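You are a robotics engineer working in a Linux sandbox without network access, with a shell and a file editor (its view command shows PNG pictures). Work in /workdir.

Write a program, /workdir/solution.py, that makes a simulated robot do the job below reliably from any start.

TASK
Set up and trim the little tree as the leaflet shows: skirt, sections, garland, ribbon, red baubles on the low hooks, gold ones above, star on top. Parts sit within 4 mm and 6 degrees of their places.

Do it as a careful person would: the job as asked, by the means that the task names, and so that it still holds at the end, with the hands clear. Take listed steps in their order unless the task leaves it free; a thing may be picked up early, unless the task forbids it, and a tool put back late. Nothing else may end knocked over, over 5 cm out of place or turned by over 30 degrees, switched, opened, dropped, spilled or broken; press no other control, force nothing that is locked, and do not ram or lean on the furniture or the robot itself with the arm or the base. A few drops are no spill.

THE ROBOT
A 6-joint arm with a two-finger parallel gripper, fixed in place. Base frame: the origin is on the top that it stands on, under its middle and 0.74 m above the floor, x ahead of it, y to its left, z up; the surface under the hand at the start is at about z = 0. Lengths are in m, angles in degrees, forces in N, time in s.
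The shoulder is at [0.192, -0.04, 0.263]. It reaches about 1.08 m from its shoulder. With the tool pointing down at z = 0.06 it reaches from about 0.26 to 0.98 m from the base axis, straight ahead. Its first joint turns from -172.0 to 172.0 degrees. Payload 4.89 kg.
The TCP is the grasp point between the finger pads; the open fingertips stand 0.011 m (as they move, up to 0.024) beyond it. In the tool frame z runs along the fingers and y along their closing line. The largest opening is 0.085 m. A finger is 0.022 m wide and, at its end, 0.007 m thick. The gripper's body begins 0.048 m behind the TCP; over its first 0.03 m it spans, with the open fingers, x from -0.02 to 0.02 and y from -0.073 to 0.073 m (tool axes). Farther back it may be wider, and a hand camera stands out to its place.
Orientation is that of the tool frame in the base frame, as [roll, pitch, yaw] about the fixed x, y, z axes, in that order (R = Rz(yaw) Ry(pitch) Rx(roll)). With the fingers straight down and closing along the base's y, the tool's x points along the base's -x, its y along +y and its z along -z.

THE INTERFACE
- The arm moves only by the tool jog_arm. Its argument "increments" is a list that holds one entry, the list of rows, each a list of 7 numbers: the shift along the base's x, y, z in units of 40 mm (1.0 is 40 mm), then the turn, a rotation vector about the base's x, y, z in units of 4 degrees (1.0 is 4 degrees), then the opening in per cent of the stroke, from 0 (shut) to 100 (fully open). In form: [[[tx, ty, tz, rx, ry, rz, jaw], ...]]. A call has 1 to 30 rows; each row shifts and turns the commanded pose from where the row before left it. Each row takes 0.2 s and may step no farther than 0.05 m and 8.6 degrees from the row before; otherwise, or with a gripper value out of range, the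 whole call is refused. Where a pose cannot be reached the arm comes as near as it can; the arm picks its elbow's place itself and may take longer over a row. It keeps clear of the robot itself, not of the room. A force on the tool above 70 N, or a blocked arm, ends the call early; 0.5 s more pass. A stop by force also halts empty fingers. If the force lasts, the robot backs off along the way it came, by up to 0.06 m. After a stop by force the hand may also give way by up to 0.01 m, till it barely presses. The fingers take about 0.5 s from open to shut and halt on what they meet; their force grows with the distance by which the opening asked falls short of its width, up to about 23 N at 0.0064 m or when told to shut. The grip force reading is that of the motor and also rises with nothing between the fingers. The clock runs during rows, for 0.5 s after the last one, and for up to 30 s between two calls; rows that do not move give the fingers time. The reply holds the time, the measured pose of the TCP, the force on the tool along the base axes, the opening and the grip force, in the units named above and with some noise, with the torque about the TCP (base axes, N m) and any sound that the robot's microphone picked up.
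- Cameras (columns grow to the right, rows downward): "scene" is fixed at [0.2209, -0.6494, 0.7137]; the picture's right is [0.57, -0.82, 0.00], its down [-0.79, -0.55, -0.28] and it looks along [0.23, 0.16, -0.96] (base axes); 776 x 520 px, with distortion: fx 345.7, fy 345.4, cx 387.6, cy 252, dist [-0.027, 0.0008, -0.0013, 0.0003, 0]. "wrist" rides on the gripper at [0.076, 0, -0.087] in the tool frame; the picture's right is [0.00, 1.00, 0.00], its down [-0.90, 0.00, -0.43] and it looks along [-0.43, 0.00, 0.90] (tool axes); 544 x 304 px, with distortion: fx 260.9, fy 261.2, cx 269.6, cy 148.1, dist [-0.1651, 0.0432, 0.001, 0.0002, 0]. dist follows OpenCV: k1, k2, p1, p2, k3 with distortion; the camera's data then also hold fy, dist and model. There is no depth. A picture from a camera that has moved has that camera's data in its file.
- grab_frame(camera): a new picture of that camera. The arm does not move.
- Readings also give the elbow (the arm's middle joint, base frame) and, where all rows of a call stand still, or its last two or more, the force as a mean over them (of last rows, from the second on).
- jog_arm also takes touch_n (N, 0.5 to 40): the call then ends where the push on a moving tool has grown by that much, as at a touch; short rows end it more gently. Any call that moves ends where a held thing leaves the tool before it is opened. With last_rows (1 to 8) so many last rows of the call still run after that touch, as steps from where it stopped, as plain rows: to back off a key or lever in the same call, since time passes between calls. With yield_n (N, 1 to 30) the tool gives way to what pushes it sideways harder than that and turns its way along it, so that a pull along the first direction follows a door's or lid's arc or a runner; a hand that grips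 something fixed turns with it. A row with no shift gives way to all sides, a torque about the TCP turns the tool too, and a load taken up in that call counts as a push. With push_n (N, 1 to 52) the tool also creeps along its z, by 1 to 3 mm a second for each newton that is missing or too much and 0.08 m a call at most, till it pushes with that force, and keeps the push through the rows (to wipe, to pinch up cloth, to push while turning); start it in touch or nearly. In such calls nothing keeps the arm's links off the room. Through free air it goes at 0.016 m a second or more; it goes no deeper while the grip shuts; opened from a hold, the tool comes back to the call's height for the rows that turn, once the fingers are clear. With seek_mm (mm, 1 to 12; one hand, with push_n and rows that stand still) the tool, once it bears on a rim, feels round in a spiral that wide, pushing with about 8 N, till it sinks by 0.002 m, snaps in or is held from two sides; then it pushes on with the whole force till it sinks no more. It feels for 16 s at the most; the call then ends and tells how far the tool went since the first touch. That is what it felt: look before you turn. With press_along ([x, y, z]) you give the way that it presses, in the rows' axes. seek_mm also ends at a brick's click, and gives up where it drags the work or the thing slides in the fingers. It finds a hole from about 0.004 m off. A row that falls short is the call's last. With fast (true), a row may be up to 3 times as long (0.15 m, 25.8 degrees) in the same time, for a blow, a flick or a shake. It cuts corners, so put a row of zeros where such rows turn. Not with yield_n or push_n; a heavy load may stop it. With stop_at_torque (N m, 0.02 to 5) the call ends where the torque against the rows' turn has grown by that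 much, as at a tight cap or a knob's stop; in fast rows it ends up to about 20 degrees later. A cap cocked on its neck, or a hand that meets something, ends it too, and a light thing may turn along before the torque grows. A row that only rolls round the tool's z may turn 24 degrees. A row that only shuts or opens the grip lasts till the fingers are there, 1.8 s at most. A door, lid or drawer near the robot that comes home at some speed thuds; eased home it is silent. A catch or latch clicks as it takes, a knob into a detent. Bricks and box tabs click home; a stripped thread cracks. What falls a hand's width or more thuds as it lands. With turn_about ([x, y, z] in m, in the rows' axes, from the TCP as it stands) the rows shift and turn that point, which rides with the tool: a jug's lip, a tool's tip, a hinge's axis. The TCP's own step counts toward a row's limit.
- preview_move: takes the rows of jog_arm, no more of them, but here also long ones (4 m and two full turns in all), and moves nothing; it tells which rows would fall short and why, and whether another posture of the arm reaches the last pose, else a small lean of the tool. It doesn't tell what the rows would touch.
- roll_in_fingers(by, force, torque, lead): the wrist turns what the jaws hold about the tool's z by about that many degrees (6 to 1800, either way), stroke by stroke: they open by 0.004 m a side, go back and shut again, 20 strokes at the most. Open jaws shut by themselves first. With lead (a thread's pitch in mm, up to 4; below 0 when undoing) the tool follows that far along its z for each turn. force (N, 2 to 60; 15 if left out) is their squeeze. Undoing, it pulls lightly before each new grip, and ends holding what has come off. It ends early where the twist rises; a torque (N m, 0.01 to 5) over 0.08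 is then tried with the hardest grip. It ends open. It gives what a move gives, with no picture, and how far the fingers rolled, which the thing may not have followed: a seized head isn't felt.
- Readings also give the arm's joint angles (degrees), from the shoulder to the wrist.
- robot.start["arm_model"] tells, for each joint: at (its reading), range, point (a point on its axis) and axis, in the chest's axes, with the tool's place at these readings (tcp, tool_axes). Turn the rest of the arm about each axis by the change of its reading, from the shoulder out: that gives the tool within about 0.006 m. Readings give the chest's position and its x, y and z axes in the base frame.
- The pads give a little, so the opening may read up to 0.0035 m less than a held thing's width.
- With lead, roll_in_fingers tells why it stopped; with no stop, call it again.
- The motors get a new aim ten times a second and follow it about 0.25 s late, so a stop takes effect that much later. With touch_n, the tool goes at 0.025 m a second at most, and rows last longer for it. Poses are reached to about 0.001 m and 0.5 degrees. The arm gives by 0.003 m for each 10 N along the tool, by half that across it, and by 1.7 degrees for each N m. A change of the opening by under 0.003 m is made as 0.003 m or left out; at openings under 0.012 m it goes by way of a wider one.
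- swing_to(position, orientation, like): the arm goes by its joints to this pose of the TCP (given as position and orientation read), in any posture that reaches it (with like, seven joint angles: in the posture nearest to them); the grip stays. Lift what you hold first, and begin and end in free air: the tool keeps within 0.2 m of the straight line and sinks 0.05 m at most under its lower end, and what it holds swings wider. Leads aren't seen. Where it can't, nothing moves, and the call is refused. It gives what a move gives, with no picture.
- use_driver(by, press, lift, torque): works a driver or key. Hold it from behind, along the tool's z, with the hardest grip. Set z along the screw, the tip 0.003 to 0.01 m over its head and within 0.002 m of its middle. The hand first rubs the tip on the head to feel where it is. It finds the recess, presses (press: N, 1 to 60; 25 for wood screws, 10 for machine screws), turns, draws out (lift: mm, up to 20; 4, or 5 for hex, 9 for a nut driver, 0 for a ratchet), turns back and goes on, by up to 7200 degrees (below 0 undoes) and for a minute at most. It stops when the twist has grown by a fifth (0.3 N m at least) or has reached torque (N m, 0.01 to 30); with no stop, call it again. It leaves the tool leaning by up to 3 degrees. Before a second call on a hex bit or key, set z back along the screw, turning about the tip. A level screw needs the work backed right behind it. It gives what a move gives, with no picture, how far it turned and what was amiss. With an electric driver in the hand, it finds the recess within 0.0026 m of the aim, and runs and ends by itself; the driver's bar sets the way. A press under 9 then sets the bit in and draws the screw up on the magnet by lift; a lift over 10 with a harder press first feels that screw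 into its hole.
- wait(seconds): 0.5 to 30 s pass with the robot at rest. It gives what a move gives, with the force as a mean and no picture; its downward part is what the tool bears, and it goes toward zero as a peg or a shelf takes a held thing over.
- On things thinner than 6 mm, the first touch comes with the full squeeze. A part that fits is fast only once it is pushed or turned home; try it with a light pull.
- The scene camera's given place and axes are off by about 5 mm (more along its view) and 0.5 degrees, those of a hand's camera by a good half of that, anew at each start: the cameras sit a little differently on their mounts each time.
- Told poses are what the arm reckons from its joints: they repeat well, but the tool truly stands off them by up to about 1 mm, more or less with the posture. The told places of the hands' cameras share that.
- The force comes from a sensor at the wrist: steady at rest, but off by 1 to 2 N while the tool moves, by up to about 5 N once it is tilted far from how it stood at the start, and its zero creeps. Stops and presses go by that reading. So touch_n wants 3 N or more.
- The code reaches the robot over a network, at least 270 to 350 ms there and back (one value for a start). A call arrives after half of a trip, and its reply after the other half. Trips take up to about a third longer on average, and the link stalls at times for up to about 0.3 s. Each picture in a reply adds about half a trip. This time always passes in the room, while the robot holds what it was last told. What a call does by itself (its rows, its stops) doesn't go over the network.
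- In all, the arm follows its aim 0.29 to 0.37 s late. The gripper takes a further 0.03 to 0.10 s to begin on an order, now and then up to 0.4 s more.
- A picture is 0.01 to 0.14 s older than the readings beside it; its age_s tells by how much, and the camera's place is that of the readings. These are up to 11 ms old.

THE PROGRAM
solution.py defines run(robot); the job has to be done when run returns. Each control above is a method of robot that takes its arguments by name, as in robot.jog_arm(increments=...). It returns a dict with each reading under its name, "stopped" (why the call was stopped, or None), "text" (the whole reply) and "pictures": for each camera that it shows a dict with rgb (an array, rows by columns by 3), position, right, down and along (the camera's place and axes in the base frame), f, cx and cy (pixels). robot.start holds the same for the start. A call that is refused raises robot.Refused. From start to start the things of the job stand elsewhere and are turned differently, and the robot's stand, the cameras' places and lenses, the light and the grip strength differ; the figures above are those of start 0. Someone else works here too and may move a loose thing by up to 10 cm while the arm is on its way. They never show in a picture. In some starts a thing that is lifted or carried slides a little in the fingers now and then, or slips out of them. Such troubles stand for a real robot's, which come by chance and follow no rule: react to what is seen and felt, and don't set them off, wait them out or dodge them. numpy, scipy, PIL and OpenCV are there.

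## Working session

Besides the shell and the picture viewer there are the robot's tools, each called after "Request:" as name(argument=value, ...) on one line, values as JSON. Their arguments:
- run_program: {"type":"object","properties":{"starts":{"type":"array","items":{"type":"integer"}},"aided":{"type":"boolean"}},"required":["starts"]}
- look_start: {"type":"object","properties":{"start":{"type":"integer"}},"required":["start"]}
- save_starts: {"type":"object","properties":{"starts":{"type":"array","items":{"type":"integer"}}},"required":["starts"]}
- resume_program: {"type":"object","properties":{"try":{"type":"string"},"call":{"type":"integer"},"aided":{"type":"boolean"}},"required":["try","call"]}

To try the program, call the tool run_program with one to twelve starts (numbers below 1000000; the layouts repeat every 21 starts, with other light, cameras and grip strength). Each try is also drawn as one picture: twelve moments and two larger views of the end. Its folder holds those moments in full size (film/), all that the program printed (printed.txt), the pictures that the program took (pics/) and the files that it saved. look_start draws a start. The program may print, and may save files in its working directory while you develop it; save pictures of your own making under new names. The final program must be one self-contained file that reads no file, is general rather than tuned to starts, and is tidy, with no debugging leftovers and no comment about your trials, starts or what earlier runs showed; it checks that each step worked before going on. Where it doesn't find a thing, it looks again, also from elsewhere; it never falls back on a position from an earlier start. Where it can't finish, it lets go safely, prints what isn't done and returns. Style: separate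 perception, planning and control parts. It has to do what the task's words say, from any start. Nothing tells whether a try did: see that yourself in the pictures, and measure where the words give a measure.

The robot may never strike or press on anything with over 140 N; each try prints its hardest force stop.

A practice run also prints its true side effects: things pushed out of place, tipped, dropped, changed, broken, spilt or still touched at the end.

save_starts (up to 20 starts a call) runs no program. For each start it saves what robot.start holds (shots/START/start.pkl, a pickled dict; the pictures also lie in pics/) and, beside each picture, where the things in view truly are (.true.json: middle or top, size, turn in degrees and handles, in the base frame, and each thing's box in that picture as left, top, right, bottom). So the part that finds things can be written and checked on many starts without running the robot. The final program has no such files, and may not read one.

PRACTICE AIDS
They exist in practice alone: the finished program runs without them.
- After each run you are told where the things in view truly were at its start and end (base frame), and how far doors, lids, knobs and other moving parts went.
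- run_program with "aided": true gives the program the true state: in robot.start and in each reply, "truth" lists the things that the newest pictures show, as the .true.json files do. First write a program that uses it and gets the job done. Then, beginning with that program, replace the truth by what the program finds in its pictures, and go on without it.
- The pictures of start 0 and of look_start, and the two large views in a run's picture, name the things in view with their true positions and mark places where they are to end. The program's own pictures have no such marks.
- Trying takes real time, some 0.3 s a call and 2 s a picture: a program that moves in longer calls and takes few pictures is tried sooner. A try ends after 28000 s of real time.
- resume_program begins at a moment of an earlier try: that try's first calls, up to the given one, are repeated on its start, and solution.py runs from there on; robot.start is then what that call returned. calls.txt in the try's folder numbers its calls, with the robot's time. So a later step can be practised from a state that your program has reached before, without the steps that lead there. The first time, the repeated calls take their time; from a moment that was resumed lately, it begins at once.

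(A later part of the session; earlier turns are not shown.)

```bash
cd /workdir && cat src/30_plan.py src/35_grips.py
```

```text
# ======================================================================================
# Planning
# ======================================================================================

FROM_ABOVE = -20.0         # the hand's lean at which the camera looks straight down
APPROACH, EXIT = 0.045, 0.065      # how far the hand goes straight before a grip and after it lets go


def solve_arm(p, R):
    """Joint angles and link points for many hand poses; NaN where a pose is out of reach."""
    z = R[:, :, 2]
    wrist = p - TOOL_LENGTH * z
    w = wrist - SHOULDER
    with np.errstate(invalid="ignore"):
        q1 = np.arctan2(w[:, 1], w[:, 0]) - np.arcsin(WRIST_OFFSET / np.hypot(w[:, 0], w[:, 1]))
        out, side = heading(np.degrees(q1)), heading(np.degrees(q1) + 90)
        q5 = np.arccos(np.sum(z * side, 1))
        slope = np.arctan2(np.sum(z * out, 1), z[:, 2]) % (2 * np.pi) - np.pi / 2
        link = np.sin(slope)[:, None] * out + np.cos(slope)[:, None] * UP
        reach, rise = np.sum((w - WRIST_LINK * link) * out, 1), (w - WRIST_LINK * link)[:, 2]
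        q3 = np.arccos((reach ** 2 + rise ** 2 - UPPER_ARM ** 2 - FOREARM ** 2) / (2 * UPPER_ARM * FOREARM))
    q2 = np.arctan2(reach, rise) - np.arctan2(FOREARM * np.sin(q3), UPPER_ARM + FOREARM * np.cos(q3))
    q6 = np.arctan2(np.sum(np.cross(-link, R[:, :, 0]) * z, 1), np.sum(-link * R[:, :, 0], 1))
    angles = np.degrees(np.stack([q1, q2, q3, q2 + q3 - slope + np.pi / 2, q5, q6], 1))
    elbow = SHOULDER + UPPER_ARM * (np.sin(q2)[:, None] * out + np.cos(q2)[:, None] * UP)
    return angles, (wrist, link, side, elbow)


def arm_spheres(wrist, link, side, elbow):
    """Spheres (poses, spheres, 4) round the wrist links, and round the forearm and upper arm."""
    def chain(a, b, r0, r1, n):
        t = np.linspace(0, 1, n)[None, :, None]
        return np.concatenate([a[:, None] * (1 - t) + b[:, None] * t,
                               np.broadcast_to(r0 + (r1 - r0) * t, (len(a), n, 1))], 2)
    knee = wrist - WRIST_LINK * link
    near = [chain(wrist, knee - 0.02 * link, 0.044, 0.044, 4), chain(knee, knee - 0.15 * side, 0.044, 0.044, 5)]
    far = [chain(knee - 0.127 * side, elbow, 0.042, 0.052, 11),
           chain(elbow + 0.14 * side, SHOULDER + 0.14 * side, 0.074, 0.078, 9)]
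    return np.concatenate(near, 1), np.concatenate(far, 1)


def mast_room(p, wrist, link, side, elbow):
    """How much further the arm keeps from the mast on its stand than the robot demands."""
    knee = wrist - WRIST_LINK * link
    end = knee - 0.127 * side
    guards = [(p, 0.16), (end + (elbow - end) / 6, 0.105), (elbow + (end - elbow) / 6, 0.091)]
    guards += [(knee - along * side, 0.076) for along in (0.0, 0.075, 0.15)]
    return np.min([np.linalg.norm(point[:, :2] - MAST, axis=1) - keep for point, keep in guards], 0)


def hand_spheres(gap):
    """Spheres in the tool frame that cover the fingers, the gripper's body and the camera."""
    g, tip = gap / 2, fingertip(gap)
    fingers, body = [], []
    for s in (-1, 1):
        for x in (-1, 1):
            fingers += [(0.0078 * x, s * (g + 0.0035), tip - 0.003 - 0.009 * k, 0.0036) for k in range(4)]
            fingers += [(0.004 * x, s * (g + 0.008), tip - back, 0.0047) for back in (0.012, 0.022, 0.032)]
            fingers += [(0.011 * x, s * (g + 0.008), tip - 0.046, 0.0085),
                        (0.005 * x, s * (g + 0.024), tip - 0.048, 0.008)]
        joint, driver = np.array([g + 0.024, tip - 0.048]), np.array([0.061, -0.072 - 0.25 * g])
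        for t in (0.33, 0.67, 1.0):
            y, z = joint + t * (driver - joint)
            body.append((0, s * y, z, 0.012))
        body += [(0, s * 0.018, -0.07, 0.022), (0, s * 0.018, -0.09, 0.025),
                 (-0.042, s * 0.008, -0.094, 0.016), (-0.042, s * 0.008, -0.11, 0.016)]
    body += [(0, 0, -z, 0.04) for z in np.arange(0.13, 0.28, 0.028)]
    body += [(0.082, 0, -0.099, 0.021), (0.055, 0, -0.115, 0.014)]
    return np.array(fingers + body)


def load_spheres(kind, held):
    """Spheres in the tool frame that cover a part in the hand."""
    return placed_spheres(part_spheres(kind), *stacked([held]))[0]


class Obstacles:
    """Distances, up to FAR, from spheres to the table, the robot's stand, the leaflet, the tray and the parts."""
    FAR = 0.05

    def __init__(self, parts, tray=None, leaflet=None, ground=0.0):
        self.ground = ground
        self.boxes = [(upright([0.015, -0.04, 0.083]), np.array([0.141, 0.176, 0.023]))]
        if tray is not None:
            self.boxes.append((tray.raised(TRAY_HALF[2]), TRAY_HALF))
        if leaflet is not None:
            sheet = leaflet @ Frame(np.zeros(3), turn([0, -LEAFLET_LEAN, 0])) @ upright([-0.02, 0, LEAFLET_HEIGHT / 2])
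            self.boxes.append((sheet, np.array([0.025, LEAFLET_WIDTH / 2 + 0.015, LEAFLET_HEIGHT / 2 + 0.003])))
        self.parts = [part for part in parts if part.frame is not None]

    def clearance(self, spheres):
        """Least distance for each pose, given spheres as (poses, spheres, 4)."""
        points, radii = spheres[..., :3].reshape(-1, 3), spheres[..., 3].ravel()
        best = points[:, 2].copy()
        for frame, half in self.boxes:
            d = np.abs((points - frame.p) @ frame.R) - half
            outside = np.maximum(d, 0)
            best = np.minimum(best, np.sqrt(np.einsum("ij,ij->i", outside, outside)) + np.minimum(d.max(1), 0))
        room = np.minimum((best - radii).reshape(spheres.shape[:2]).min(1), self.FAR)
        return np.minimum.reduce([room] + [part_clearance(part, spheres) for part in self.parts])


def part_clearance(part, spheres):
    """Least distance from one part for each pose, given spheres as (poses, spheres, 4)."""
    strokes, extras = np.array(part.shape.outline), np.array(part_extras(part.kind)).reshape(-1, 4)
    size = max(np.hypot(strokes[:, 0:4:2], strokes[:, 1:4:2]).max(), np.linalg.norm(extras[:, :3], axis=1).max(initial=0))
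    offsets = spheres[..., :3] - part.frame.p
    near = np.einsum("nki,nki->nk", offsets, offsets) < (size + spheres[..., 3] + Obstacles.FAR) ** 2
    local = offsets[near] @ part.frame.R
    r, z = np.hypot(local[:, 0], local[:, 1]), local[:, 2]
    best = (pair_distances(local, extras[:, :3]) - extras[:, 3]).min(1, initial=1.0)
    for r0, z0, r1, z1, thick in strokes:
        dr, dz = r1 - r0, z1 - z0
        t = np.clip(((r - r0) * dr + (z - z0) * dz) / (dr * dr + dz * dz + 1e-12), 0, 1)
        best = np.minimum(best, np.hypot(r - r0 - t * dr, z - z0 - t * dz) - thick)
    distances = np.full(near.shape, Obstacles.FAR)
    distances[near] = best - spheres[..., 3][near]
    return distances.min(1)


def pair_distances(a, b):
    squares = np.sum(a * a, -1)[..., :, None] + np.sum(b * b, -1)[..., None, :] - 2 * a @ np.swapaxes(b, -1, -2)
    return np.sqrt(np.maximum(squares, 0))


def placed_spheres(spheres, p, R):
    centres = spheres[:, :3] @ np.swapaxes(R, 1, 2) + p[:, None]
    return np.concatenate([centres, np.broadcast_to(spheres[:, 3:], (len(p), len(spheres), 1))], 2)


def clearances(poses, gap, obstacles, load=None, passing=False):
    """For each hand pose the least distance of robot and load from everything; -1 if out of reach.

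    Poses that are only passed through may come nearer to the arm's own limits.
    """
    p, R = stacked(poses)
    angles, links = solve_arm(p, R)
    good = np.all((angles > JOINT_LOW) & (angles < JOINT_HIGH), 1) & (mast_room(p, *links) > (0.0 if passing else 0.008))
    result = np.full(len(poses), -1.0)
    if not good.any():
        return result
    p, R = p[good], R[good]
    near, far = arm_spheres(*(link[good] for link in links))
    hand = placed_spheres(np.vstack([hand_spheres(gap)] + ([] if load is None else [load])), p, R)
    column = np.broadcast_to([[*SHOULDER[:2], z, 0.075] for z in (0.12, 0.17, 0.22, 0.28)], (len(p), 4, 4))
    own = np.concatenate([far, column], 1)
    to_self = pair_distances(hand[..., :3], own[..., :3]) - hand[..., 3:] - own[:, None, :, 3]
    room = np.minimum.reduce([obstacles.clearance(hand), (hand[..., 2] - hand[..., 3]).min(1) - obstacles.ground,
                              obstacles.clearance(np.concatenate([near, far], 1)) - 0.01])
    result[good] = np.where(to_self.min((1, 2)) > 0.015 - 0.004 * passing, room, -1)
    return result


def straight(a, b, step=0.01, angle=3.0):
    """Poses along the straight way from a (left out) to b."""
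    spin_by = Rotation.from_matrix(b.R @ a.R.T).as_rotvec(degrees=True)
    n = int(np.ceil(max(np.linalg.norm(b.p - a.p) / step, np.linalg.norm(spin_by) / angle, 1)))
    t = np.arange(1, n + 1)[:, None] / n
    return [Frame(p, R @ a.R) for p, R in zip(a.p + t * (b.p - a.p), turn(t * spin_by))]


def polar(pose):
    """A hand pose as radius, azimuth, height, yaw from the azimuth, lean and roll."""
    yaw, lean, roll = hand_angles(pose)
    wrist = pose.p - TOOL_LENGTH * pose.R[:, 2] - SHOULDER
    forbidden = bearing(wrist) - np.degrees(np.arcsin(min(1, WRIST_OFFSET / np.hypot(*wrist[:2]))))
    azimuth = bearing(pose.p - SHOULDER)
    return np.array([np.hypot(*(pose.p - SHOULDER)[:2]), azimuth, pose.p[2],
                     (yaw - forbidden) % 360 + forbidden - azimuth, lean, roll])


def polar_way(nodes):
    steps = []
    for a, b in zip(nodes, nodes[1:]):
        d = np.abs(b - a)
        length = np.linalg.norm([d[0], np.radians(d[1]) * max(a[0], b[0]), d[2]])
        n = int(np.ceil(max(length / 0.012, (d[1] + d[3]) / 6, d[4] / 5, d[5] / 5)))
        steps += [a + (b - a) * k / n for k in range(1, n + 1)]
    radius, azimuth, z, yaw, lean, roll = np.array(steps or nodes).T
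    points = SHOULDER * [1, 1, 0] + radius[:, None] * heading(azimuth) + z[:, None] * UP
    return [Frame(p, R) for p, R in zip(points, hand_turns(azimuth + yaw, lean, roll))]


def candidate_ways(start, goal):
    """Nodes of ways from start to goal, the shortest first. They rise, swing wide or sidestep at their ends."""
    a, b = polar(start), polar(goal)
    heights = [0.0] + [z for z in np.arange(0.08, 0.56, 0.04) if z > min(a[2], b[2])]
    rng = np.random.default_rng(0)

    def nodes(first, last, height, radius):
        over = [first.copy(), first.copy(), last.copy(), last.copy()]
        for k, node in enumerate(over):
            node[2] = max(node[2], height)
            if radius and k in (1, 2):
                node[0] = radius
        return np.array([a, first, *over, last, b])

    def sidestep(pose):
        if rng.random() < 0.5:
            return polar(pose.backed(rng.choice([0.0, 0.0, 0.03, 0.06, 0.1])))
        return polar(pose.shifted(rng.uniform(0.02, 0.09) * heading(rng.uniform(0, 360)) + rng.uniform(0, 0.02) * UP))

    def length(way):
        return np.linalg.norm(np.diff(way, axis=0)[:, :3] * [1, np.radians(a[0] + b[0]) / 2, 1], axis=1).sum()

    ways = [nodes(a, b, height, radius) for height in heights for radius in (0, 0.55)]
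    ways += [nodes(sidestep(start), sidestep(goal), rng.choice(heights), rng.choice([0, 0, 0, 0.35, 0.42, 0.55, 0.7]))
             for _ in range(400)]
    return sorted(ways, key=length)


def clear_ways(start, goal, gap, obstacles, load=None):
    """Clear ways for the hand that go over or round things where they must: the roomy ones first, by length."""
    ends = clearances([start, goal], gap, obstacles, load, True)
    if ends[1] <= -1:
        return

    def lack(way):
        """The share of the wanted room that the way lacks. Close to its ends it may be as near to things as they are."""
        points = np.array([pose.p for pose in way])
        wanted = np.minimum(*[max(room, -0.01) - 0.002 + 0.12 * np.linalg.norm(points - end.p, axis=1)
                              for room, end in zip(ends, (start, goal))]).clip(max=0.025)
        room = clearances(way, gap, obstacles, load, True)
        return np.inf if np.any(room < np.minimum(wanted, 0)) else np.max((wanted - room) / np.maximum(wanted, 0.004))

    narrow, least = [], np.inf
    for nodes in candidate_ways(start, goal):
        way = polar_way(nodes)[:-1] + [goal]
        angles, _ = solve_arm(*stacked([start] + way))
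        if not np.all(np.abs(np.diff(angles, axis=0)) < 25) or lack(way[::4]) >= least:
            continue
        short = lack(way)
        if short <= 0:
            yield way
        elif short < least:
            narrow, least = [way] + narrow, short
    yield from narrow


def viewing_poses(target, distance, yaw, lean, obstacles, loose_yaw=None):
    """Clear hand poses from which the camera sees the target above the fingers, the best first.

    They look as nearly as they can like a hand at yaw and lean. With loose_yaw only the line of sight
    counts, and the hand rather stays near that yaw.
    """
    sight = CAMERA_AT + distance * turn([0, 6, 0]) @ CAMERA_LOOKS
    poses = [hand_pose(target, yaw + a, b) for a in np.arange(-180, 180, 15) for b in lean % 10 + np.arange(-60, 51, 10)]
    poses = [pose.shifted(-pose.R @ sight) for pose in poses]
    line_of_sight, wanted = unit(sight - CAMERA_AT), hand_pose(target, yaw, lean)

    def cost(pose):
        askew = np.degrees(np.linalg.norm((pose.R - wanted.R) @ line_of_sight))
        return askew + (0.5 * abs(wrap(pose.yaw - yaw)) if loose_yaw is None else 0.04 * abs(wrap(pose.yaw - loose_yaw)))

    return sorted((pose for pose, room in zip(poses, clearances(poses, STROKE, obstacles)) if room > 0.015), key=cost)


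def slanting_poses(target, distance, yaw, obstacles, blinds):
    """Clear hand poses that look down aslant at a target, the best first: near this yaw, and with no blinds in the way."""
    poses = viewing_poses(target, distance, yaw, FROM_ABOVE, obstacles)
    if not poses:
        return []
    lines = unit(np.array([pose(CAMERA_AT) - target for pose in poses]))
    rays = target + lines[:, None] * np.arange(0.03, 0.2, 0.01)[:, None]
    hidden = blinds.clearance(np.concatenate([rays, np.zeros_like(rays[..., :1])], -1)) < 0.012
    costs = 100 * hidden + np.abs(np.degrees(np.arccos(lines[:, 2])) - 40) + [0.05 * abs(wrap(pose.yaw - yaw)) for pose in poses]
    return [poses[k] for k in np.argsort(costs)]


def checking_views(part, axis):
    """Target, distance, yaw and lean of the views in which a part on the tree can be checked."""
    if part.kind in BAUBLES:
        outward = bearing(part.frame.p - axis)
        return [(part.frame(0.06 * UP), 0.26, outward, 30)] + [(part.middle, 0.2, outward + side, 25) for side in (25, -25)]
    if part.kind == "star":
        return [(part.middle, 0.22, part.frame.yaw + side, 30) for side in (90, 270, 60, 240)]
    if part.kind == "small":
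        return [(part.frame(0.03 * UP), 0.3, yaw, 30) for yaw in (180, 90, 0, -90)]
    return [(part.frame.p, 0.2 + 1.1 * part.shape.radius, 90 * k, FROM_ABOVE + 12 * k) for k in range(4)]


def effort(a, b):
    """Roughly how far the hand has to go between two poses, in metres."""
    d = polar(b) - polar(a)
    return float(np.linalg.norm(b.p - a.p) + 0.002 * (abs(d[1] + d[3]) + abs(d[4]) + abs(d[5])))


@dataclass(frozen=True, eq=False)
class Grip:
    hand: Frame        # in the frame of the part
    width: float
    opening: float     # before the grip
    release: float     # opening that lets it go
    cost: float
    sink: float = 0.0  # how far the loosened fingers have to slide down before they can open

    @property
    def held(self):
        return self.hand.inverse()


def pinch(point, yaw, lean, width, depth=0.0, roll=0.0):
    """The hand with its fingertips this deep past a point."""
    hand = Frame(np.array(point, float), turn(roll * heading(yaw)) @ hand_turns(yaw, lean, 0.0))
    return hand.backed(fingertip(width) - depth)


def dip(lean):
    """How far the corner of a leaning fingertip lies below its middle."""
    return 0.011 * abs(np.sin(np.radians(lean)))


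def trunk_grips(kind):
    lowest, width, leans = {"skirt": (0.029, 0.033, (0, 15, -15)), "large": (0.058, 0.019, (0, 15, 25, 35, -20)),
                            "middle": (0.0525, 0.019, (0, 15, 25, -20)), "small": (0.076, 0.010, (0, 20, -20))}[kind]
    for lean, yaw in product(leans, np.arange(0.0, 360, 15)):
        yield Grip(pinch((lowest + dip(lean)) * UP, yaw, lean, width), width, width + 0.024, width + 0.018,
                   0.006 * abs(lean) + 0.1 * (lean < 0))


def ring_grips(kind):
    """By the wall, with the pads flat on it."""
    for lean, yaw, side in product((0, -15, 15, -25, 25, -35, 35, -45, 45), np.arange(0.0, 360, 15), (1, -1)):
        if kind == "garland":
            point = 0.064 * heading(yaw) + (0.002 + dip(lean)) * UP
            yield Grip(pinch(point, yaw + 90 * side, lean, 0.011), 0.011, 0.03, 0.021, 0.03 * abs(lean))
        else:
            up_wall = UP * np.cos(np.radians(RIBBON_SLOPE)) - heading(yaw) * np.sin(np.radians(RIBBON_SLOPE))
            point = 0.0508 * heading(yaw) + (0.0095 + dip(lean)) * up_wall - 0.00015 * lean * heading(yaw + 90 * side)
            yield Grip(pinch(point, yaw + 90 * side, lean, 0.004, roll=-side * RIBBON_SLOPE), 0.004, 0.015, 0.013, 0.006 * abs(lean))


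def ball_grip(centre, yaw, lean, roll, cost):
    """By a bauble's ball, near the lower corner of the pads."""
    hand = pinch(centre, yaw, lean, 0.028, 0.004, roll)
    return Grip(hand.shifted(-0.004 * np.sign(lean) * hand.R[:, 0]), 0.028, 0.0345, 0.037, cost)


def bauble_grips(kind):
    """With the loop between or beside the fingers."""
    for lean, askew, side in product((26, 33, 41, 49, -26, -33, -41, -49, -57, -65), (0, -15, 15, -30, 30, -45, 45), (90, -90)):
        yield ball_grip(BALL_RADIUS * UP, side + askew, lean, 0.0, 0.01 * abs(askew) + 0.3 * (lean < 0) + 0.004 * abs(abs(lean) - 35))


def spare_grips(part):
    """Many more grips for one bauble, from above whichever way it lies, that leave its loop untouched."""
    leans = (0, 13, 20, 26, 33, 41, 49, 57, 65)
    grips = [ball_grip(part.middle, yaw, lean, roll, 0.6 + 0.03 * abs(roll))
             for lean, yaw, roll in product(np.unique([leans, np.negative(leans)]), np.arange(0, 360, 7.5), (0, 8, -8))]
    rooms = part_clearance(part, placed_spheres(hand_spheres(grips[0].width), *stacked([grip.hand for grip in grips])))
    return [replace(grip, hand=part.frame.inverse() @ grip.hand) for grip, room in zip(grips, rooms) if room > -0.001]


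def star_grips(kind):
    """By the sleeve: with a finger on each face of the star, or else from the front, under its points."""
    for lean, askew, side in product((15, 30, 45, 55, 65, -15, -30, -45, -55, -65), (0, -12, 12, -20, 20), (0, 180)):
        if abs(askew) < 15 or abs(lean) > 50:
            yield Grip(pinch((0.006 + dip(lean)) * UP, side + askew, lean, 0.018), 0.018, 0.03, 0.026,
                       0.004 * abs(lean - 20) + 0.03 * abs(askew))
    for lean, side in product((-68, 68, -80, 80), (90, -90)):
        yield Grip(pinch(0.0118 * UP, side, lean, 0.018, 0.003), 0.018, 0.026, 0.028, 1.5, 0.007)


@cache
def grips_for(kind):
    maker = ring_grips if kind in RINGS else bauble_grips if kind in BAUBLES else star_grips if kind == "star" else trunk_grips
    return list(maker(kind))


def hook_notch(section, k):
    """The notch of a section's hook, and the level direction in which the hook points."""
    return section.frame(section.shape.hook * heading(90 * k) + HOOK_NOTCH_Z * UP), heading(section.frame.yaw + 90 * k)


def hanging_entries(section, k):
    """Ways of a bauble on to a hook: its loop goes over the tip, inwards, and down into the notch."""
    notch, out = hook_notch(section, k)
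    tip = notch + HOOK_TIP_OUT * out + (HOOK_TIP_Z - HOOK_NOTCH_Z) * UP
    centres = [tip + 0.018 * out, tip + 0.002 * out, notch + 0.001 * UP, notch - 0.007 * UP]
    return [[upright(c - LOOP_Z * UP, bearing(out) + side) for c in centres] for side in (90, -90)]


def hung_frame(section, k):
    return hanging_entries(section, k)[0][-1].raised(-0.0015)


def stacking_entries(kind, tree):
    """Ways of a part down the tree's axis, one for each turn that it may have there."""
    shape = KINDS[kind]
    above, rest = (0.075, 0.005 + 0.002 * (kind == "ribbon")) if kind in RINGS else (shape.sleeve + (0.035 if kind == "skirt" else 0.012), 0.0)
    yaws = np.arange(0, 360, 90 if shape.period >= 90 else 15)
    return [[tree @ upright((shape.seat + z) * UP, yaw) for z in (above, (above + rest) / 2, rest)] for yaw in yaws]


def resting_entries(pockets, places):
    """Ways of a bauble down into these pockets, upright, and on to these places of the table, lying."""
    lying = Frame(BALL_RADIUS * UP, turn([104, 0, 0])) @ Frame(-BALL_RADIUS * UP)
    frames = [upright(pocket, yaw) for pocket in pockets for yaw in range(0, 360, 30)]
    frames += [upright(place, yaw) @ lying @ turned(spin(side)) for place in places for yaw in range(0, 360, 90) for side in (0, 180)]
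    return [[frame.raised(0.03), frame.raised(0.002)] for frame in frames]


def pushing_ways(point, direction, run_up, obstacles):
    """Clear ways on which the side of the shut fingers comes down and then pushes along a direction up to a point."""
    for roll, side in product((0, 20, -20, 35, -35, 50, -50), (1, -1)):
        hand = hand_pose(point - 0.011 * direction, bearing(side * direction), 0.0, roll).backed(fingertip(0.0))
        start = hand.shifted(-run_up * direction)
        way = [start.backed(APPROACH), start.backed(APPROACH / 2), start, hand]
        if clearances(way[:-1], 0.0, obstacles).min() > 0.001:
            yield way


def risk(room):
    """What a clearance costs: nothing when it is ample, without limit when things overlap."""
    return np.where(room < -0.003, np.inf, 2 * np.exp(-np.maximum(room, -0.003) / 0.004) + np.exp(-np.abs(room) / 0.02))


def leaving_poses(kind, hand):
    """The way on which the hand takes a part from where it rests."""
    if kind in BAUBLES:
        return [hand.raised(0.009), hand.raised(0.009).backed(0.025)]
    return [hand.raised(0.008), hand.raised(0.03 if kind == "star" else 0.02)]


def placing_poses(entry, held):
    """The hand's way in with a part, and its way out again."""
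    hands = [frame @ held.inverse() for frame in entry]
    return hands + [hands[-1].backed(EXIT * k / 3) for k in (1, 2, 3)]


def rooms(groups, gap, obstacles, spots=(), loads=None):
    """The least clearance in each of several equally long groups of hand poses.

    Column 0 is that from the obstacles; one more column follows for each of the parts in spots.
    """
    poses = [pose for group in groups for pose in group]
    columns = [clearances(poses, gap, obstacles)]
    if spots:
        hand = placed_spheres(hand_spheres(gap), *stacked(poses))
        columns += [part_clearance(spot, hand) for spot in spots]
    least = np.stack(columns, 1).reshape(len(groups), -1, len(columns)).min(1)
    if loads is not None:
        least = np.minimum(least, np.stack([obstacles.clearance(loads)] + [part_clearance(s, loads) for s in spots], 1))
    return least


def taking_rooms(part, grips, obstacles, spots=()):
    hands = [part.frame @ grip.hand for grip in grips]
    groups = [[hand.backed(APPROACH), hand.backed(APPROACH / 2), hand] + leaving_poses(part.kind, hand) for hand in hands]
    loads = placed_spheres(part_spheres(part.kind), *stacked([g[-1] @ grip.held for g, grip in zip(groups, grips)]))
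    return rooms(groups, grips[0].opening, obstacles, spots, loads)


def placing_costs(entries, held, release, obstacles):
    return risk(rooms([placing_poses(entry, held) for entry in entries], release, obstacles)[:, 0])


def rank_entries(entries, held, release, obstacles, hand):
    """Those entries that are clear, the roomiest and the nearest to the hand first."""
    costs = placing_costs(entries, held, release, obstacles) + [0.1 * effort(hand, entry[0] @ held.inverse()) for entry in entries]
    return [entries[k] for k in np.argsort(costs) if np.isfinite(costs[k])]


def eased_entries(entries, held, grip, obstacles):
    """Clear entries for a bauble that sits aslant in the hand. Where room is short, it goes on its hook aslant."""
    slant = Rotation.from_matrix(grip.held.R.T @ held.R).as_rotvec(degrees=True)
    top, ranked = upright((LOOP_Z + LOOP_RADIUS) * UP), []
    for share, entry in product((0.0, 0.3, 0.6, 1.0), entries):
        entry = [frame @ top @ turned(turn(share * slant)) @ top.inverse() for frame in entry]
        ranked.append((placing_costs([entry], held, grip.release, obstacles)[0] + 0.1 * share * np.linalg.norm(slant), entry))
    return [entry for cost, entry in sorted(ranked, key=lambda item: item[0]) if np.isfinite(cost)]


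def rank_grips(part, grips, entries, obstacles, count):
    """The best grips for a part, each after its cost: the hand is clear both where it takes it and where it sets it."""
    costs = risk(taking_rooms(part, grips, obstacles)[:, 0]) + [grip.cost for grip in grips] if grips else []
    ranked = []
    for k in np.argsort(costs):
        if np.isinf(costs[k]) or (len(ranked) >= count and costs[k] > ranked[count - 1][0]):
            break
        cost = costs[k] + placing_costs(entries, grips[k].held, grips[k].release, obstacles).min()
        if np.isfinite(cost):
            ranked = sorted(ranked + [(cost, grips[k])], key=lambda item: item[0])
    return ranked[:count]


EASY_COST, SHIFTING_COST = 3.3, 7.0        # of a grip with room to spare, and of setting a bauble down elsewhere first


def hanging_grips(part, entries, obstacles):
    """The grips with which a bauble is better hung at once than set down elsewhere first."""
    ranked = rank_grips(part, grips_for(part.kind), entries, obstacles, 10)
    if not ranked or ranked[0][0] > EASY_COST:
        ranked += rank_grips(part, spare_grips(part), entries, obstacles, 10)
    return [grip for cost, grip in ranked if cost < SHIFTING_COST]


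def handier_entries(part, rests, entries, obstacles):
    """Those resting entries after which a bauble is easiest to take for one of the hanging entries."""
    grips = grips_for(part.kind)
    later = np.array([grip.cost + placing_costs(entries, grip.held, grip.release, obstacles).min() for grip in grips])
    costs = np.array([np.min(later + risk(taking_rooms(replace(part, frame=rest[-1]), grips, obstacles)[:, 0])) for rest in rests])
    return [rest for rest, cost in zip(rests, costs) if np.isfinite(cost) and cost < costs.min() + 1.0]


def plan_hanging(baubles, section, hooks, obstacles):
    """The choices of bauble and hook to go on with, each after the cost of hanging them all.

    The obstacles leave these baubles out.
    """
    grips = grips_for(baubles[0].kind)
    entries = [hanging_entries(section, k) for k in hooks]
    spots = baubles + [Part("", baubles[0].kind, pair[0][-1]) for pair in entries]
    taking = [taking_rooms(bauble, grips, obstacles, spots) for bauble in baubles]
    hanging = [rooms([placing_poses(pair[int(grip.hand.R[1, 2] < 0)], grip.held) for grip in grips],
                     grips[0].release, obstacles, spots) for pair in entries]
    own = np.array([grip.cost for grip in grips])

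    @cache
    def options(left, free):
        found = []
        for b, h in product(left, free):
            present = [0] + [1 + k for k in left - {b}] + [1 + len(baubles) + k for k in range(len(hooks)) if k not in free]
            cost = np.min(own + risk(taking[b][:, present].min(1)) + risk(hanging[h][:, present].min(1)))
            later = options(left - {b}, free - {h})
            found.append((1.001 * min(cost, SHIFTING_COST if np.isfinite(risk(hanging[h][:, present].min(1)).min()) else 50.0) + (later[0][0] if later else 0), b, h))
        return sorted(found)

    return [(cost, baubles[b], hooks[h]) for cost, b, h in options(frozenset(range(len(baubles))), frozenset(range(len(hooks))))]


def trimming_cost(tree, trinkets, tray, leaflet):
    """How hard it will be to hang all baubles on the tree if it stands and is turned like this."""
    built = {kind: Part(kind, kind, tree.raised(KINDS[kind].seat)) for kind in ("skirt",) + SECTIONS + RINGS}
    total = 0.0
    for kind, waiting in (("red", ("gold", "star")), ("gold", ("star",))):
        others = list(built.values()) + [part for part in trinkets if part.kind in waiting]
        if kind == "gold":
            others += [Part("", "red", hung_frame(built["large"], k)) for k in range(4)]
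        baubles = [part for part in trinkets if part.kind == kind]
        total += plan_hanging(baubles, built[TIER[kind]], range(4), Obstacles(others, tray, leaflet))[0][0]
    return total
```

```bash
cd /workdir && cat src/40_arm.py src/50_worker.py
```

```text
# ======================================================================================
# Control
# ======================================================================================

class Failure(Exception):
    """A step did not work as planned."""


class Arm:
    """Turns ways and grips into the robot's calls and keeps its newest readings."""

    def __init__(self, robot):
        self.robot = robot
        self.reading = robot.start
        self.opening = min(self.gap, STROKE)
        self.aim = self.pose

    @property
    def pose(self):
        R = Rotation.from_euler("xyz", self.reading["orientation"], degrees=True).as_matrix()
        return Frame(np.array(self.reading["position"], float), R)

    @property
    def gap(self):
        return float(self.reading["finger_gap"])

    @property
    def force(self):
        return np.array(self.reading["wrist_force"], float)

    def rows(self, poses):
        rows = []
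        for last, pose in zip([self.aim] + poses, poses):
            spin_by = Rotation.from_matrix(pose.R @ last.R.T).as_rotvec(degrees=True)
            rows.append([float(v) for v in (*((pose.p - last.p) / 0.04), *(spin_by / 4), 100 * self.opening / STROKE)])
        return rows

    def can_follow(self, way, then=()):
        """Whether the robot itself finds a way, and the poses that follow it, to be in its reach."""
        poses = [way[k] for k in np.unique(np.linspace(0, len(way) - 1, 30 - len(then)).round().astype(int))]
        try:
            return "fall short" not in self.robot.preview_move(increments=[self.rows(poses + list(then))])["text"]
        except self.robot.Refused:
            return False

    def jog(self, poses, **options):
        """One row for each pose. Tells whether all rows ran."""
        rows = self.rows(poses)
        for first in range(0, len(rows), 30):
            self.reading = self.robot.jog_arm(increments=[rows[first:first + 30]], **options)
            if self.reading["stopped"]:
                self.aim = self.pose
                return False
        self.aim = poses[-1]
        return True

    def follow(self, way, step=0.04, angle=7.5):
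        """Runs along a way, starting and stopping smoothly."""
        poses = [self.aim] + list(way)
        turns = Rotation.from_matrix([f.R for f in poses])
        points = np.array([f.p for f in poses])
        cost = np.maximum(np.linalg.norm(np.diff(points, axis=0), axis=1) / step,
                          np.degrees((turns[1:] * turns[:-1].inv()).magnitude()) / angle) + 1e-6
        marks = np.concatenate([[0], np.cumsum(cost)])
        n = int(np.ceil(marks[-1] + 2))
        pace = np.minimum(np.minimum(np.arange(1, n + 1), np.arange(n, 0, -1)) / 3, 1)
        at = np.minimum(np.cumsum(pace) / pace.sum(), 1) * marks[-1]
        rows = [Frame(np.array([np.interp(s, marks, points[:, k]) for k in range(3)]), R)
                for s, R in zip(at, Slerp(marks, turns)(at).as_matrix())]
        return self.jog(rows + rows[-1:])

    def reckon(self):
        """In free air the measured pose is the commanded one: this takes out what has crept in."""
        self.aim = self.pose

    def move(self, pose, step=0.02):
        return self.follow([pose], step, 5.0)

    def feel(self, pose, force, step=0.0015):
        """Creeps straight to a pose. Tells whether it met something on the way."""
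        way = straight(self.aim, pose, step)
        return not self.jog(way, touch_n=force)

    def grip(self, opening):
        self.opening = float(np.clip(opening, 0, STROKE))
        self.jog([self.aim])

    def rest(self):
        """The force on the tool at rest."""
        self.reading = self.robot.wait(seconds=0.5)
        return self.force

    def picture(self):
        return self.robot.grab_frame(camera="wrist")["pictures"]["wrist"]



class Worker:
    """Moves the hand among the things of the scene, looks at them, and takes and carries them."""

    def __init__(self, robot):
        self.arm = Arm(robot)
        self.scene = Scene()
        self.camera = Camera()
        self.ground = 0.0      # nothing is planned below this height
        self.carried = None    # the part in the hand
        self.grip = self.held = self.origin = None     # how it was gripped, how it sits now, and where it rested before
        self.spent = set()     # pairs of part and grip that have failed

    # --- Moving ---

    def obstacles(self, *without):
        parts = [part for part in self.scene.parts.values() if part is not self.carried and part not in without]
        return Obstacles(parts, self.scene.tray, self.scene.leaflet, self.ground)

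    @property
    def load(self):
        return self.carried and load_spheres(self.carried.kind, self.held)

    def check_hold(self):
        """Raises a failure if the carried part has left the fingers."""
        part = self.carried
        if part and self.arm.gap < 0.002:
            part.frame, part.astray, self.carried = upright((self.arm.pose @ self.held).p * [1, 1, 0]), True, None
            raise Failure(f"the {part.name} slipped out of the fingers")

    def go(self, way, step=0.04, angle=7.5):
        """Runs along a way through free air, and checks that the hand and its load have arrived."""
        arm = self.arm
        arrived = arm.follow(way, step, angle)
        if not arrived or np.linalg.norm(arm.pose.p - way[-1].p) > 0.0012:
            arm.rest()
        arm.reckon()
        self.check_hold()
        if not arrived or np.linalg.norm(arm.pose.p - way[-1].p) > 0.003:
            raise Failure("the hand was held up on its way")

    def feel(self, pose, force, step=0.0015):
        """Creeps to a pose. If it meets something, tells how far short of the pose the hand is then."""
        met = self.arm.feel(pose, force, step)
        self.check_hold()
        return met * float(np.linalg.norm(self.arm.pose.p - pose.p))

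    def way_to(self, goal, then=()):
        """A clear way that the robot agrees to, with the poses that are to follow it; None if there is none."""
        gap = self.arm.gap if self.carried else max(self.arm.gap, self.arm.opening)
        ways = clear_ways(self.arm.pose, goal, gap, self.obstacles(), self.load)
        return next((way for way in islice(ways, 5) if self.arm.can_follow(way, then)), None)

    def withdraw(self):
        """Takes the hand a little away from whatever it is near."""
        self.arm.reckon()
        pose = self.arm.pose
        ways = [straight(pose, end, 0.005) for end in (pose.raised(0.04), pose.backed(0.04), pose.backed(0.03).raised(0.02))]
        best = max(ways, key=lambda way: np.minimum(clearances(way, self.arm.gap, self.obstacles(), self.load, True), 0.01).mean())
        self.feel(best[-1], 10, 0.005)
        self.arm.reckon()

    def push(self, point, direction, distance):
        """Pushes a light thing, by about this distance, with the side of the shut fingers till they are at the point."""
        self.arm.opening = 0.0
        for stroke in pushing_ways(point, direction, distance + 0.008, self.obstacles()):
            way = self.way_to(stroke[0], stroke[1:])
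            if way:
                self.go(way)
                if not self.feel(stroke[-2], 5, 0.003):
                    self.feel(stroke[-1], 6, 0.0007)
                return self.go(stroke[-2::-1], 0.006, 5)
        raise Failure("there is no room to push")

    # --- Looking ---

    def look(self):
        return View(self.arm.picture(), self.arm.pose, self.arm.gap, self.camera)

    def look_from(self, poses):
        way = next(filter(None, map(self.way_to, poses[:24:3])), None)
        if way is None:
            raise Failure("there is no place to look from")
        self.go(way)
        return self.look()

    def look_at(self, target, distance, yaw=0.0, lean=FROM_ABOVE, keep_yaw=False):
        loose_yaw = None if keep_yaw else self.arm.pose.yaw
        return self.look_from(viewing_poses(np.array(target), distance, yaw, lean, self.obstacles(), loose_yaw))

    def look_round(self, part, distance, count):
        """Slanting views of a loose part from different sides."""
        poses, views = slanting_poses(part.middle, distance, self.arm.pose.yaw, self.obstacles(), self.obstacles(part)), []
        while len(views) < count:
            views.append(self.look_from(poses))
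            poses = [pose for pose in poses if np.linalg.norm(pose(CAMERA_AT) - views[-1].eye.p) > 0.6 * distance]
        return views

    def overview(self, yaw, x=0.33):
        return [self.look_at([x, y, 0], 0.48, yaw, -10, True) for y in (-0.8, -0.45, -0.1)]

    def survey(self):
        """Finds the leaflet and the kit from high up, and calibrates the camera on the stand."""
        scene, stand = self.scene, self.scene.parts["stand"]
        self.go([self.arm.pose.raised(max(0.0, 0.37 - self.arm.pose.p[2]))])
        self.ground = LEAFLET_HEIGHT * np.cos(np.radians(LEAFLET_LEAN)) - 0.02
        for yaw, x in ((180, 0.33), (90, 0.25), (-90, 0.4)):
            views = self.overview(yaw, x)
            if scene.spot_kit(views):
                break
        for sideways in ((-0.55, -0.75), (-0.9, -0.7, -0.5), (-0.6, -0.4, -0.2)):
            scene.leaflet = scene.leaflet or find_leaflet([self.look_at([0.05, y, 0.08], 0.5, 0, 15, True) for y in sideways])
        if scene.leaflet is None or any(part.frame is None for part in scene.parts.values()):
            raise Failure("the leaflet or some of the kit is not to be seen")
        self.ground = 0.0
        for _ in range(3):
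            close = [self.look_at(stand.frame.p, 0.25, yaw, 0, True) for yaw in (0, 90, 180, -120)]
            if calibrate([(stand, close)] + [(part, views) for part in scene.of_kind("skirt", "garland")]) > LEAST_SHARE["stand"]:
                stand.fitted = True
                scene.spot_kit(views)
                return
            self.locate(stand)
        raise Failure("the stand cannot be measured")

    def locate(self, part):
        """Measures a loose part from close by. Where it is no longer in its place, it is sought further afield."""
        for _ in range(4):
            before = part.middle
            if not self.sight(part):
                self.search(part)
            elif np.linalg.norm(part.middle - before) < 0.02:
                return
        raise Failure(f"the {part.name} cannot be made out")

    def sight(self, part):
        """Looks for a loose part about where it was. Tells whether it was found."""
        scene, before = self.scene, part.middle
        distance = 0.17 if part.kind in TRINKETS else 0.2 + 1.1 * part.shape.radius
        if part.seat is not None:
            if not scene.spot_tray([self.look_at(scene.tray.p, 0.26)], scene.tray.p, 0.13):
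                return False
            if not part.astray or np.linalg.norm(part.middle - before) > 0.005:
                return True
        elif not part.astray:
            if part.kind in TRINKETS or scene.spot_level(part, [self.look_at(part.frame.p, distance)], before, 0.13):
                return True
        views = self.look_round(part, distance, 3)
        if part.seat is not None and scene.refine(part, views):
            return True
        part.seat = None
        return scene.spot_fallen(part, views, before, 0.13, closely=True)

    def search(self, part):
        """Seeks a loose part, or the tray that it is in: round its last place, under the tree and all over the table."""
        scene, foot = self.scene, self.scene.parts["stand"].frame.p

        def spot(views, *where):
            return scene.spot_tray(views, *where) if part.seat is not None else scene.spot_fallen(part, views, *where)

        if spot(self.look_round(part, 0.38, 2), part.middle, 0.25):
            return
        for yaw in range(0, 360, 90) if part.kind in TRINKETS else ():
            if spot([self.look_at(foot + 0.08 * heading(yaw), 0.3, yaw + side, 30) for side in (-25, 25)], foot, 0.25):
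                return
        if not any(spot(self.overview(yaw), *EVERYWHERE) for yaw in (180, 90)):
            raise Failure(f"the {part.name} is not to be found")

    # --- Handling ---

    def choose_grip(self, part, grips, entries):
        """A grip with which the part can be taken, carried and set in its place, and the way to it; None if there is none."""
        obstacles = self.obstacles(part)
        grips = [grip for grip in grips if (part, grip) not in self.spent] or grips
        for _, grip in rank_grips(part, grips, entries, obstacles, 10):
            hand = part.frame @ grip.hand
            taking = [hand] + leaving_poses(part.kind, hand)
            self.arm.opening = grip.opening
            way = self.way_to(hand.backed(APPROACH), taking)
            for entry in rank_entries(entries, grip.held, grip.release, obstacles, hand)[:3 * bool(way)]:
                placing = placing_poses(entry, grip.held)
                carrying = next(clear_ways(taking[-1], placing[0], grip.width, obstacles, load_spheres(part.kind, grip.held)), None)
                if carrying and self.arm.can_follow(way + taking + carrying, placing):
                    return grip, way
        return None

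    def take(self, part, choice):
        """Grips a part, lifts it and measures how it sits in the hand."""
        if choice is None:
            raise Failure(f"there is no way to grip the {part.name}")
        arm, (grip, way) = self.arm, choice
        try:
            self.go(way)
            short = self.close_on(part, grip)
        except Failure:
            part.astray = True
            self.spent.add((part, grip))
            raise
        self.carried, self.grip, self.held, self.origin = part, grip, grip.held.shifted([0, 0, short]), part.frame
        part.seat = None
        self.go(leaving_poses(part.kind, arm.aim), 0.01)
        self.gauge()

    def close_on(self, part, grip):
        """Looks once more, goes in and shuts the fingers. Tells how far short of the planned grip they are."""
        if not self.scene.refine(part, [self.look()]):
            raise Failure(f"the {part.name} is not where it was")
        hand = part.frame @ grip.hand
        self.go([hand.backed(0.02)], 0.02, 5)
        short = self.feel(hand, 5)
        if short > 0.005:
            raise Failure(f"the hand met something on its way to the {part.name}")
        self.arm.grip(0)
        if abs(self.arm.gap - grip.width) > 0.003 or self.arm.gap < 0.002:
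            self.arm.grip(grip.opening)
            raise Failure(f"the fingers missed the {part.name}")
        return short

    def gauge(self):
        """Measures how the carried part sits in the hand."""
        part = self.carried
        if abs(self.arm.gap - self.grip.width) > 0.006:
            raise Failure(f"the {part.name} has shifted in the fingers")
        view = self.look()
        near, far = (measure_held(view, part.kind, self.held, wider) for wider in (1.0, 3.0))
        fix = far if far.hits > 2 * near.hits + 2 else near
        if convincing(fix, part.kind):
            self.held = fix.frame

    def hand_for(self, frame):
        return frame @ self.held.inverse()

    def bring(self, entries):
        """Carries the part to the start of the first of these entries that can be reached."""
        for entry in entries[:6]:
            placing = placing_poses(entry, self.held)
            way = self.way_to(placing[0], placing[1:])
            if way:
                self.go(way)
                self.gauge()
                return entry
        raise Failure(f"there is no way to carry the {self.carried.name}")

    def fetch(self, part, grips, entries):
        """Takes a part and brings it to the best of these entries."""
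        self.take(part, self.choose_grip(part, grips, entries))
        return self.bring(rank_entries(entries, self.held, self.grip.release, self.obstacles(), self.arm.pose))

    def let_go(self, sink=0.0):
        """Opens the fingers and draws them back. With sink, they first loosen and let the part slide that far down."""
        part, arm = self.carried, self.arm
        self.check_hold()
        part.frame, part.astray, self.carried = arm.pose @ self.held, True, None
        if sink:
            arm.grip(self.grip.width + 0.003)
            self.feel(arm.aim.raised(-sink), 5)
        arm.grip(self.grip.release)
        self.go([arm.aim.backed(EXIT)], 0.008, 5)

    def put_back(self):
        """Sets the carried part down where it was taken or, if there is no way there, under the hand."""
        above = self.origin.raised(0.03)
        way = self.way_to(self.hand_for(above)) or self.way_to(above @ self.grip.hand)
        if way:
            self.go(way)
        self.feel(self.arm.pose.raised(-self.arm.pose.p[2]), 5)
        self.let_go()
```

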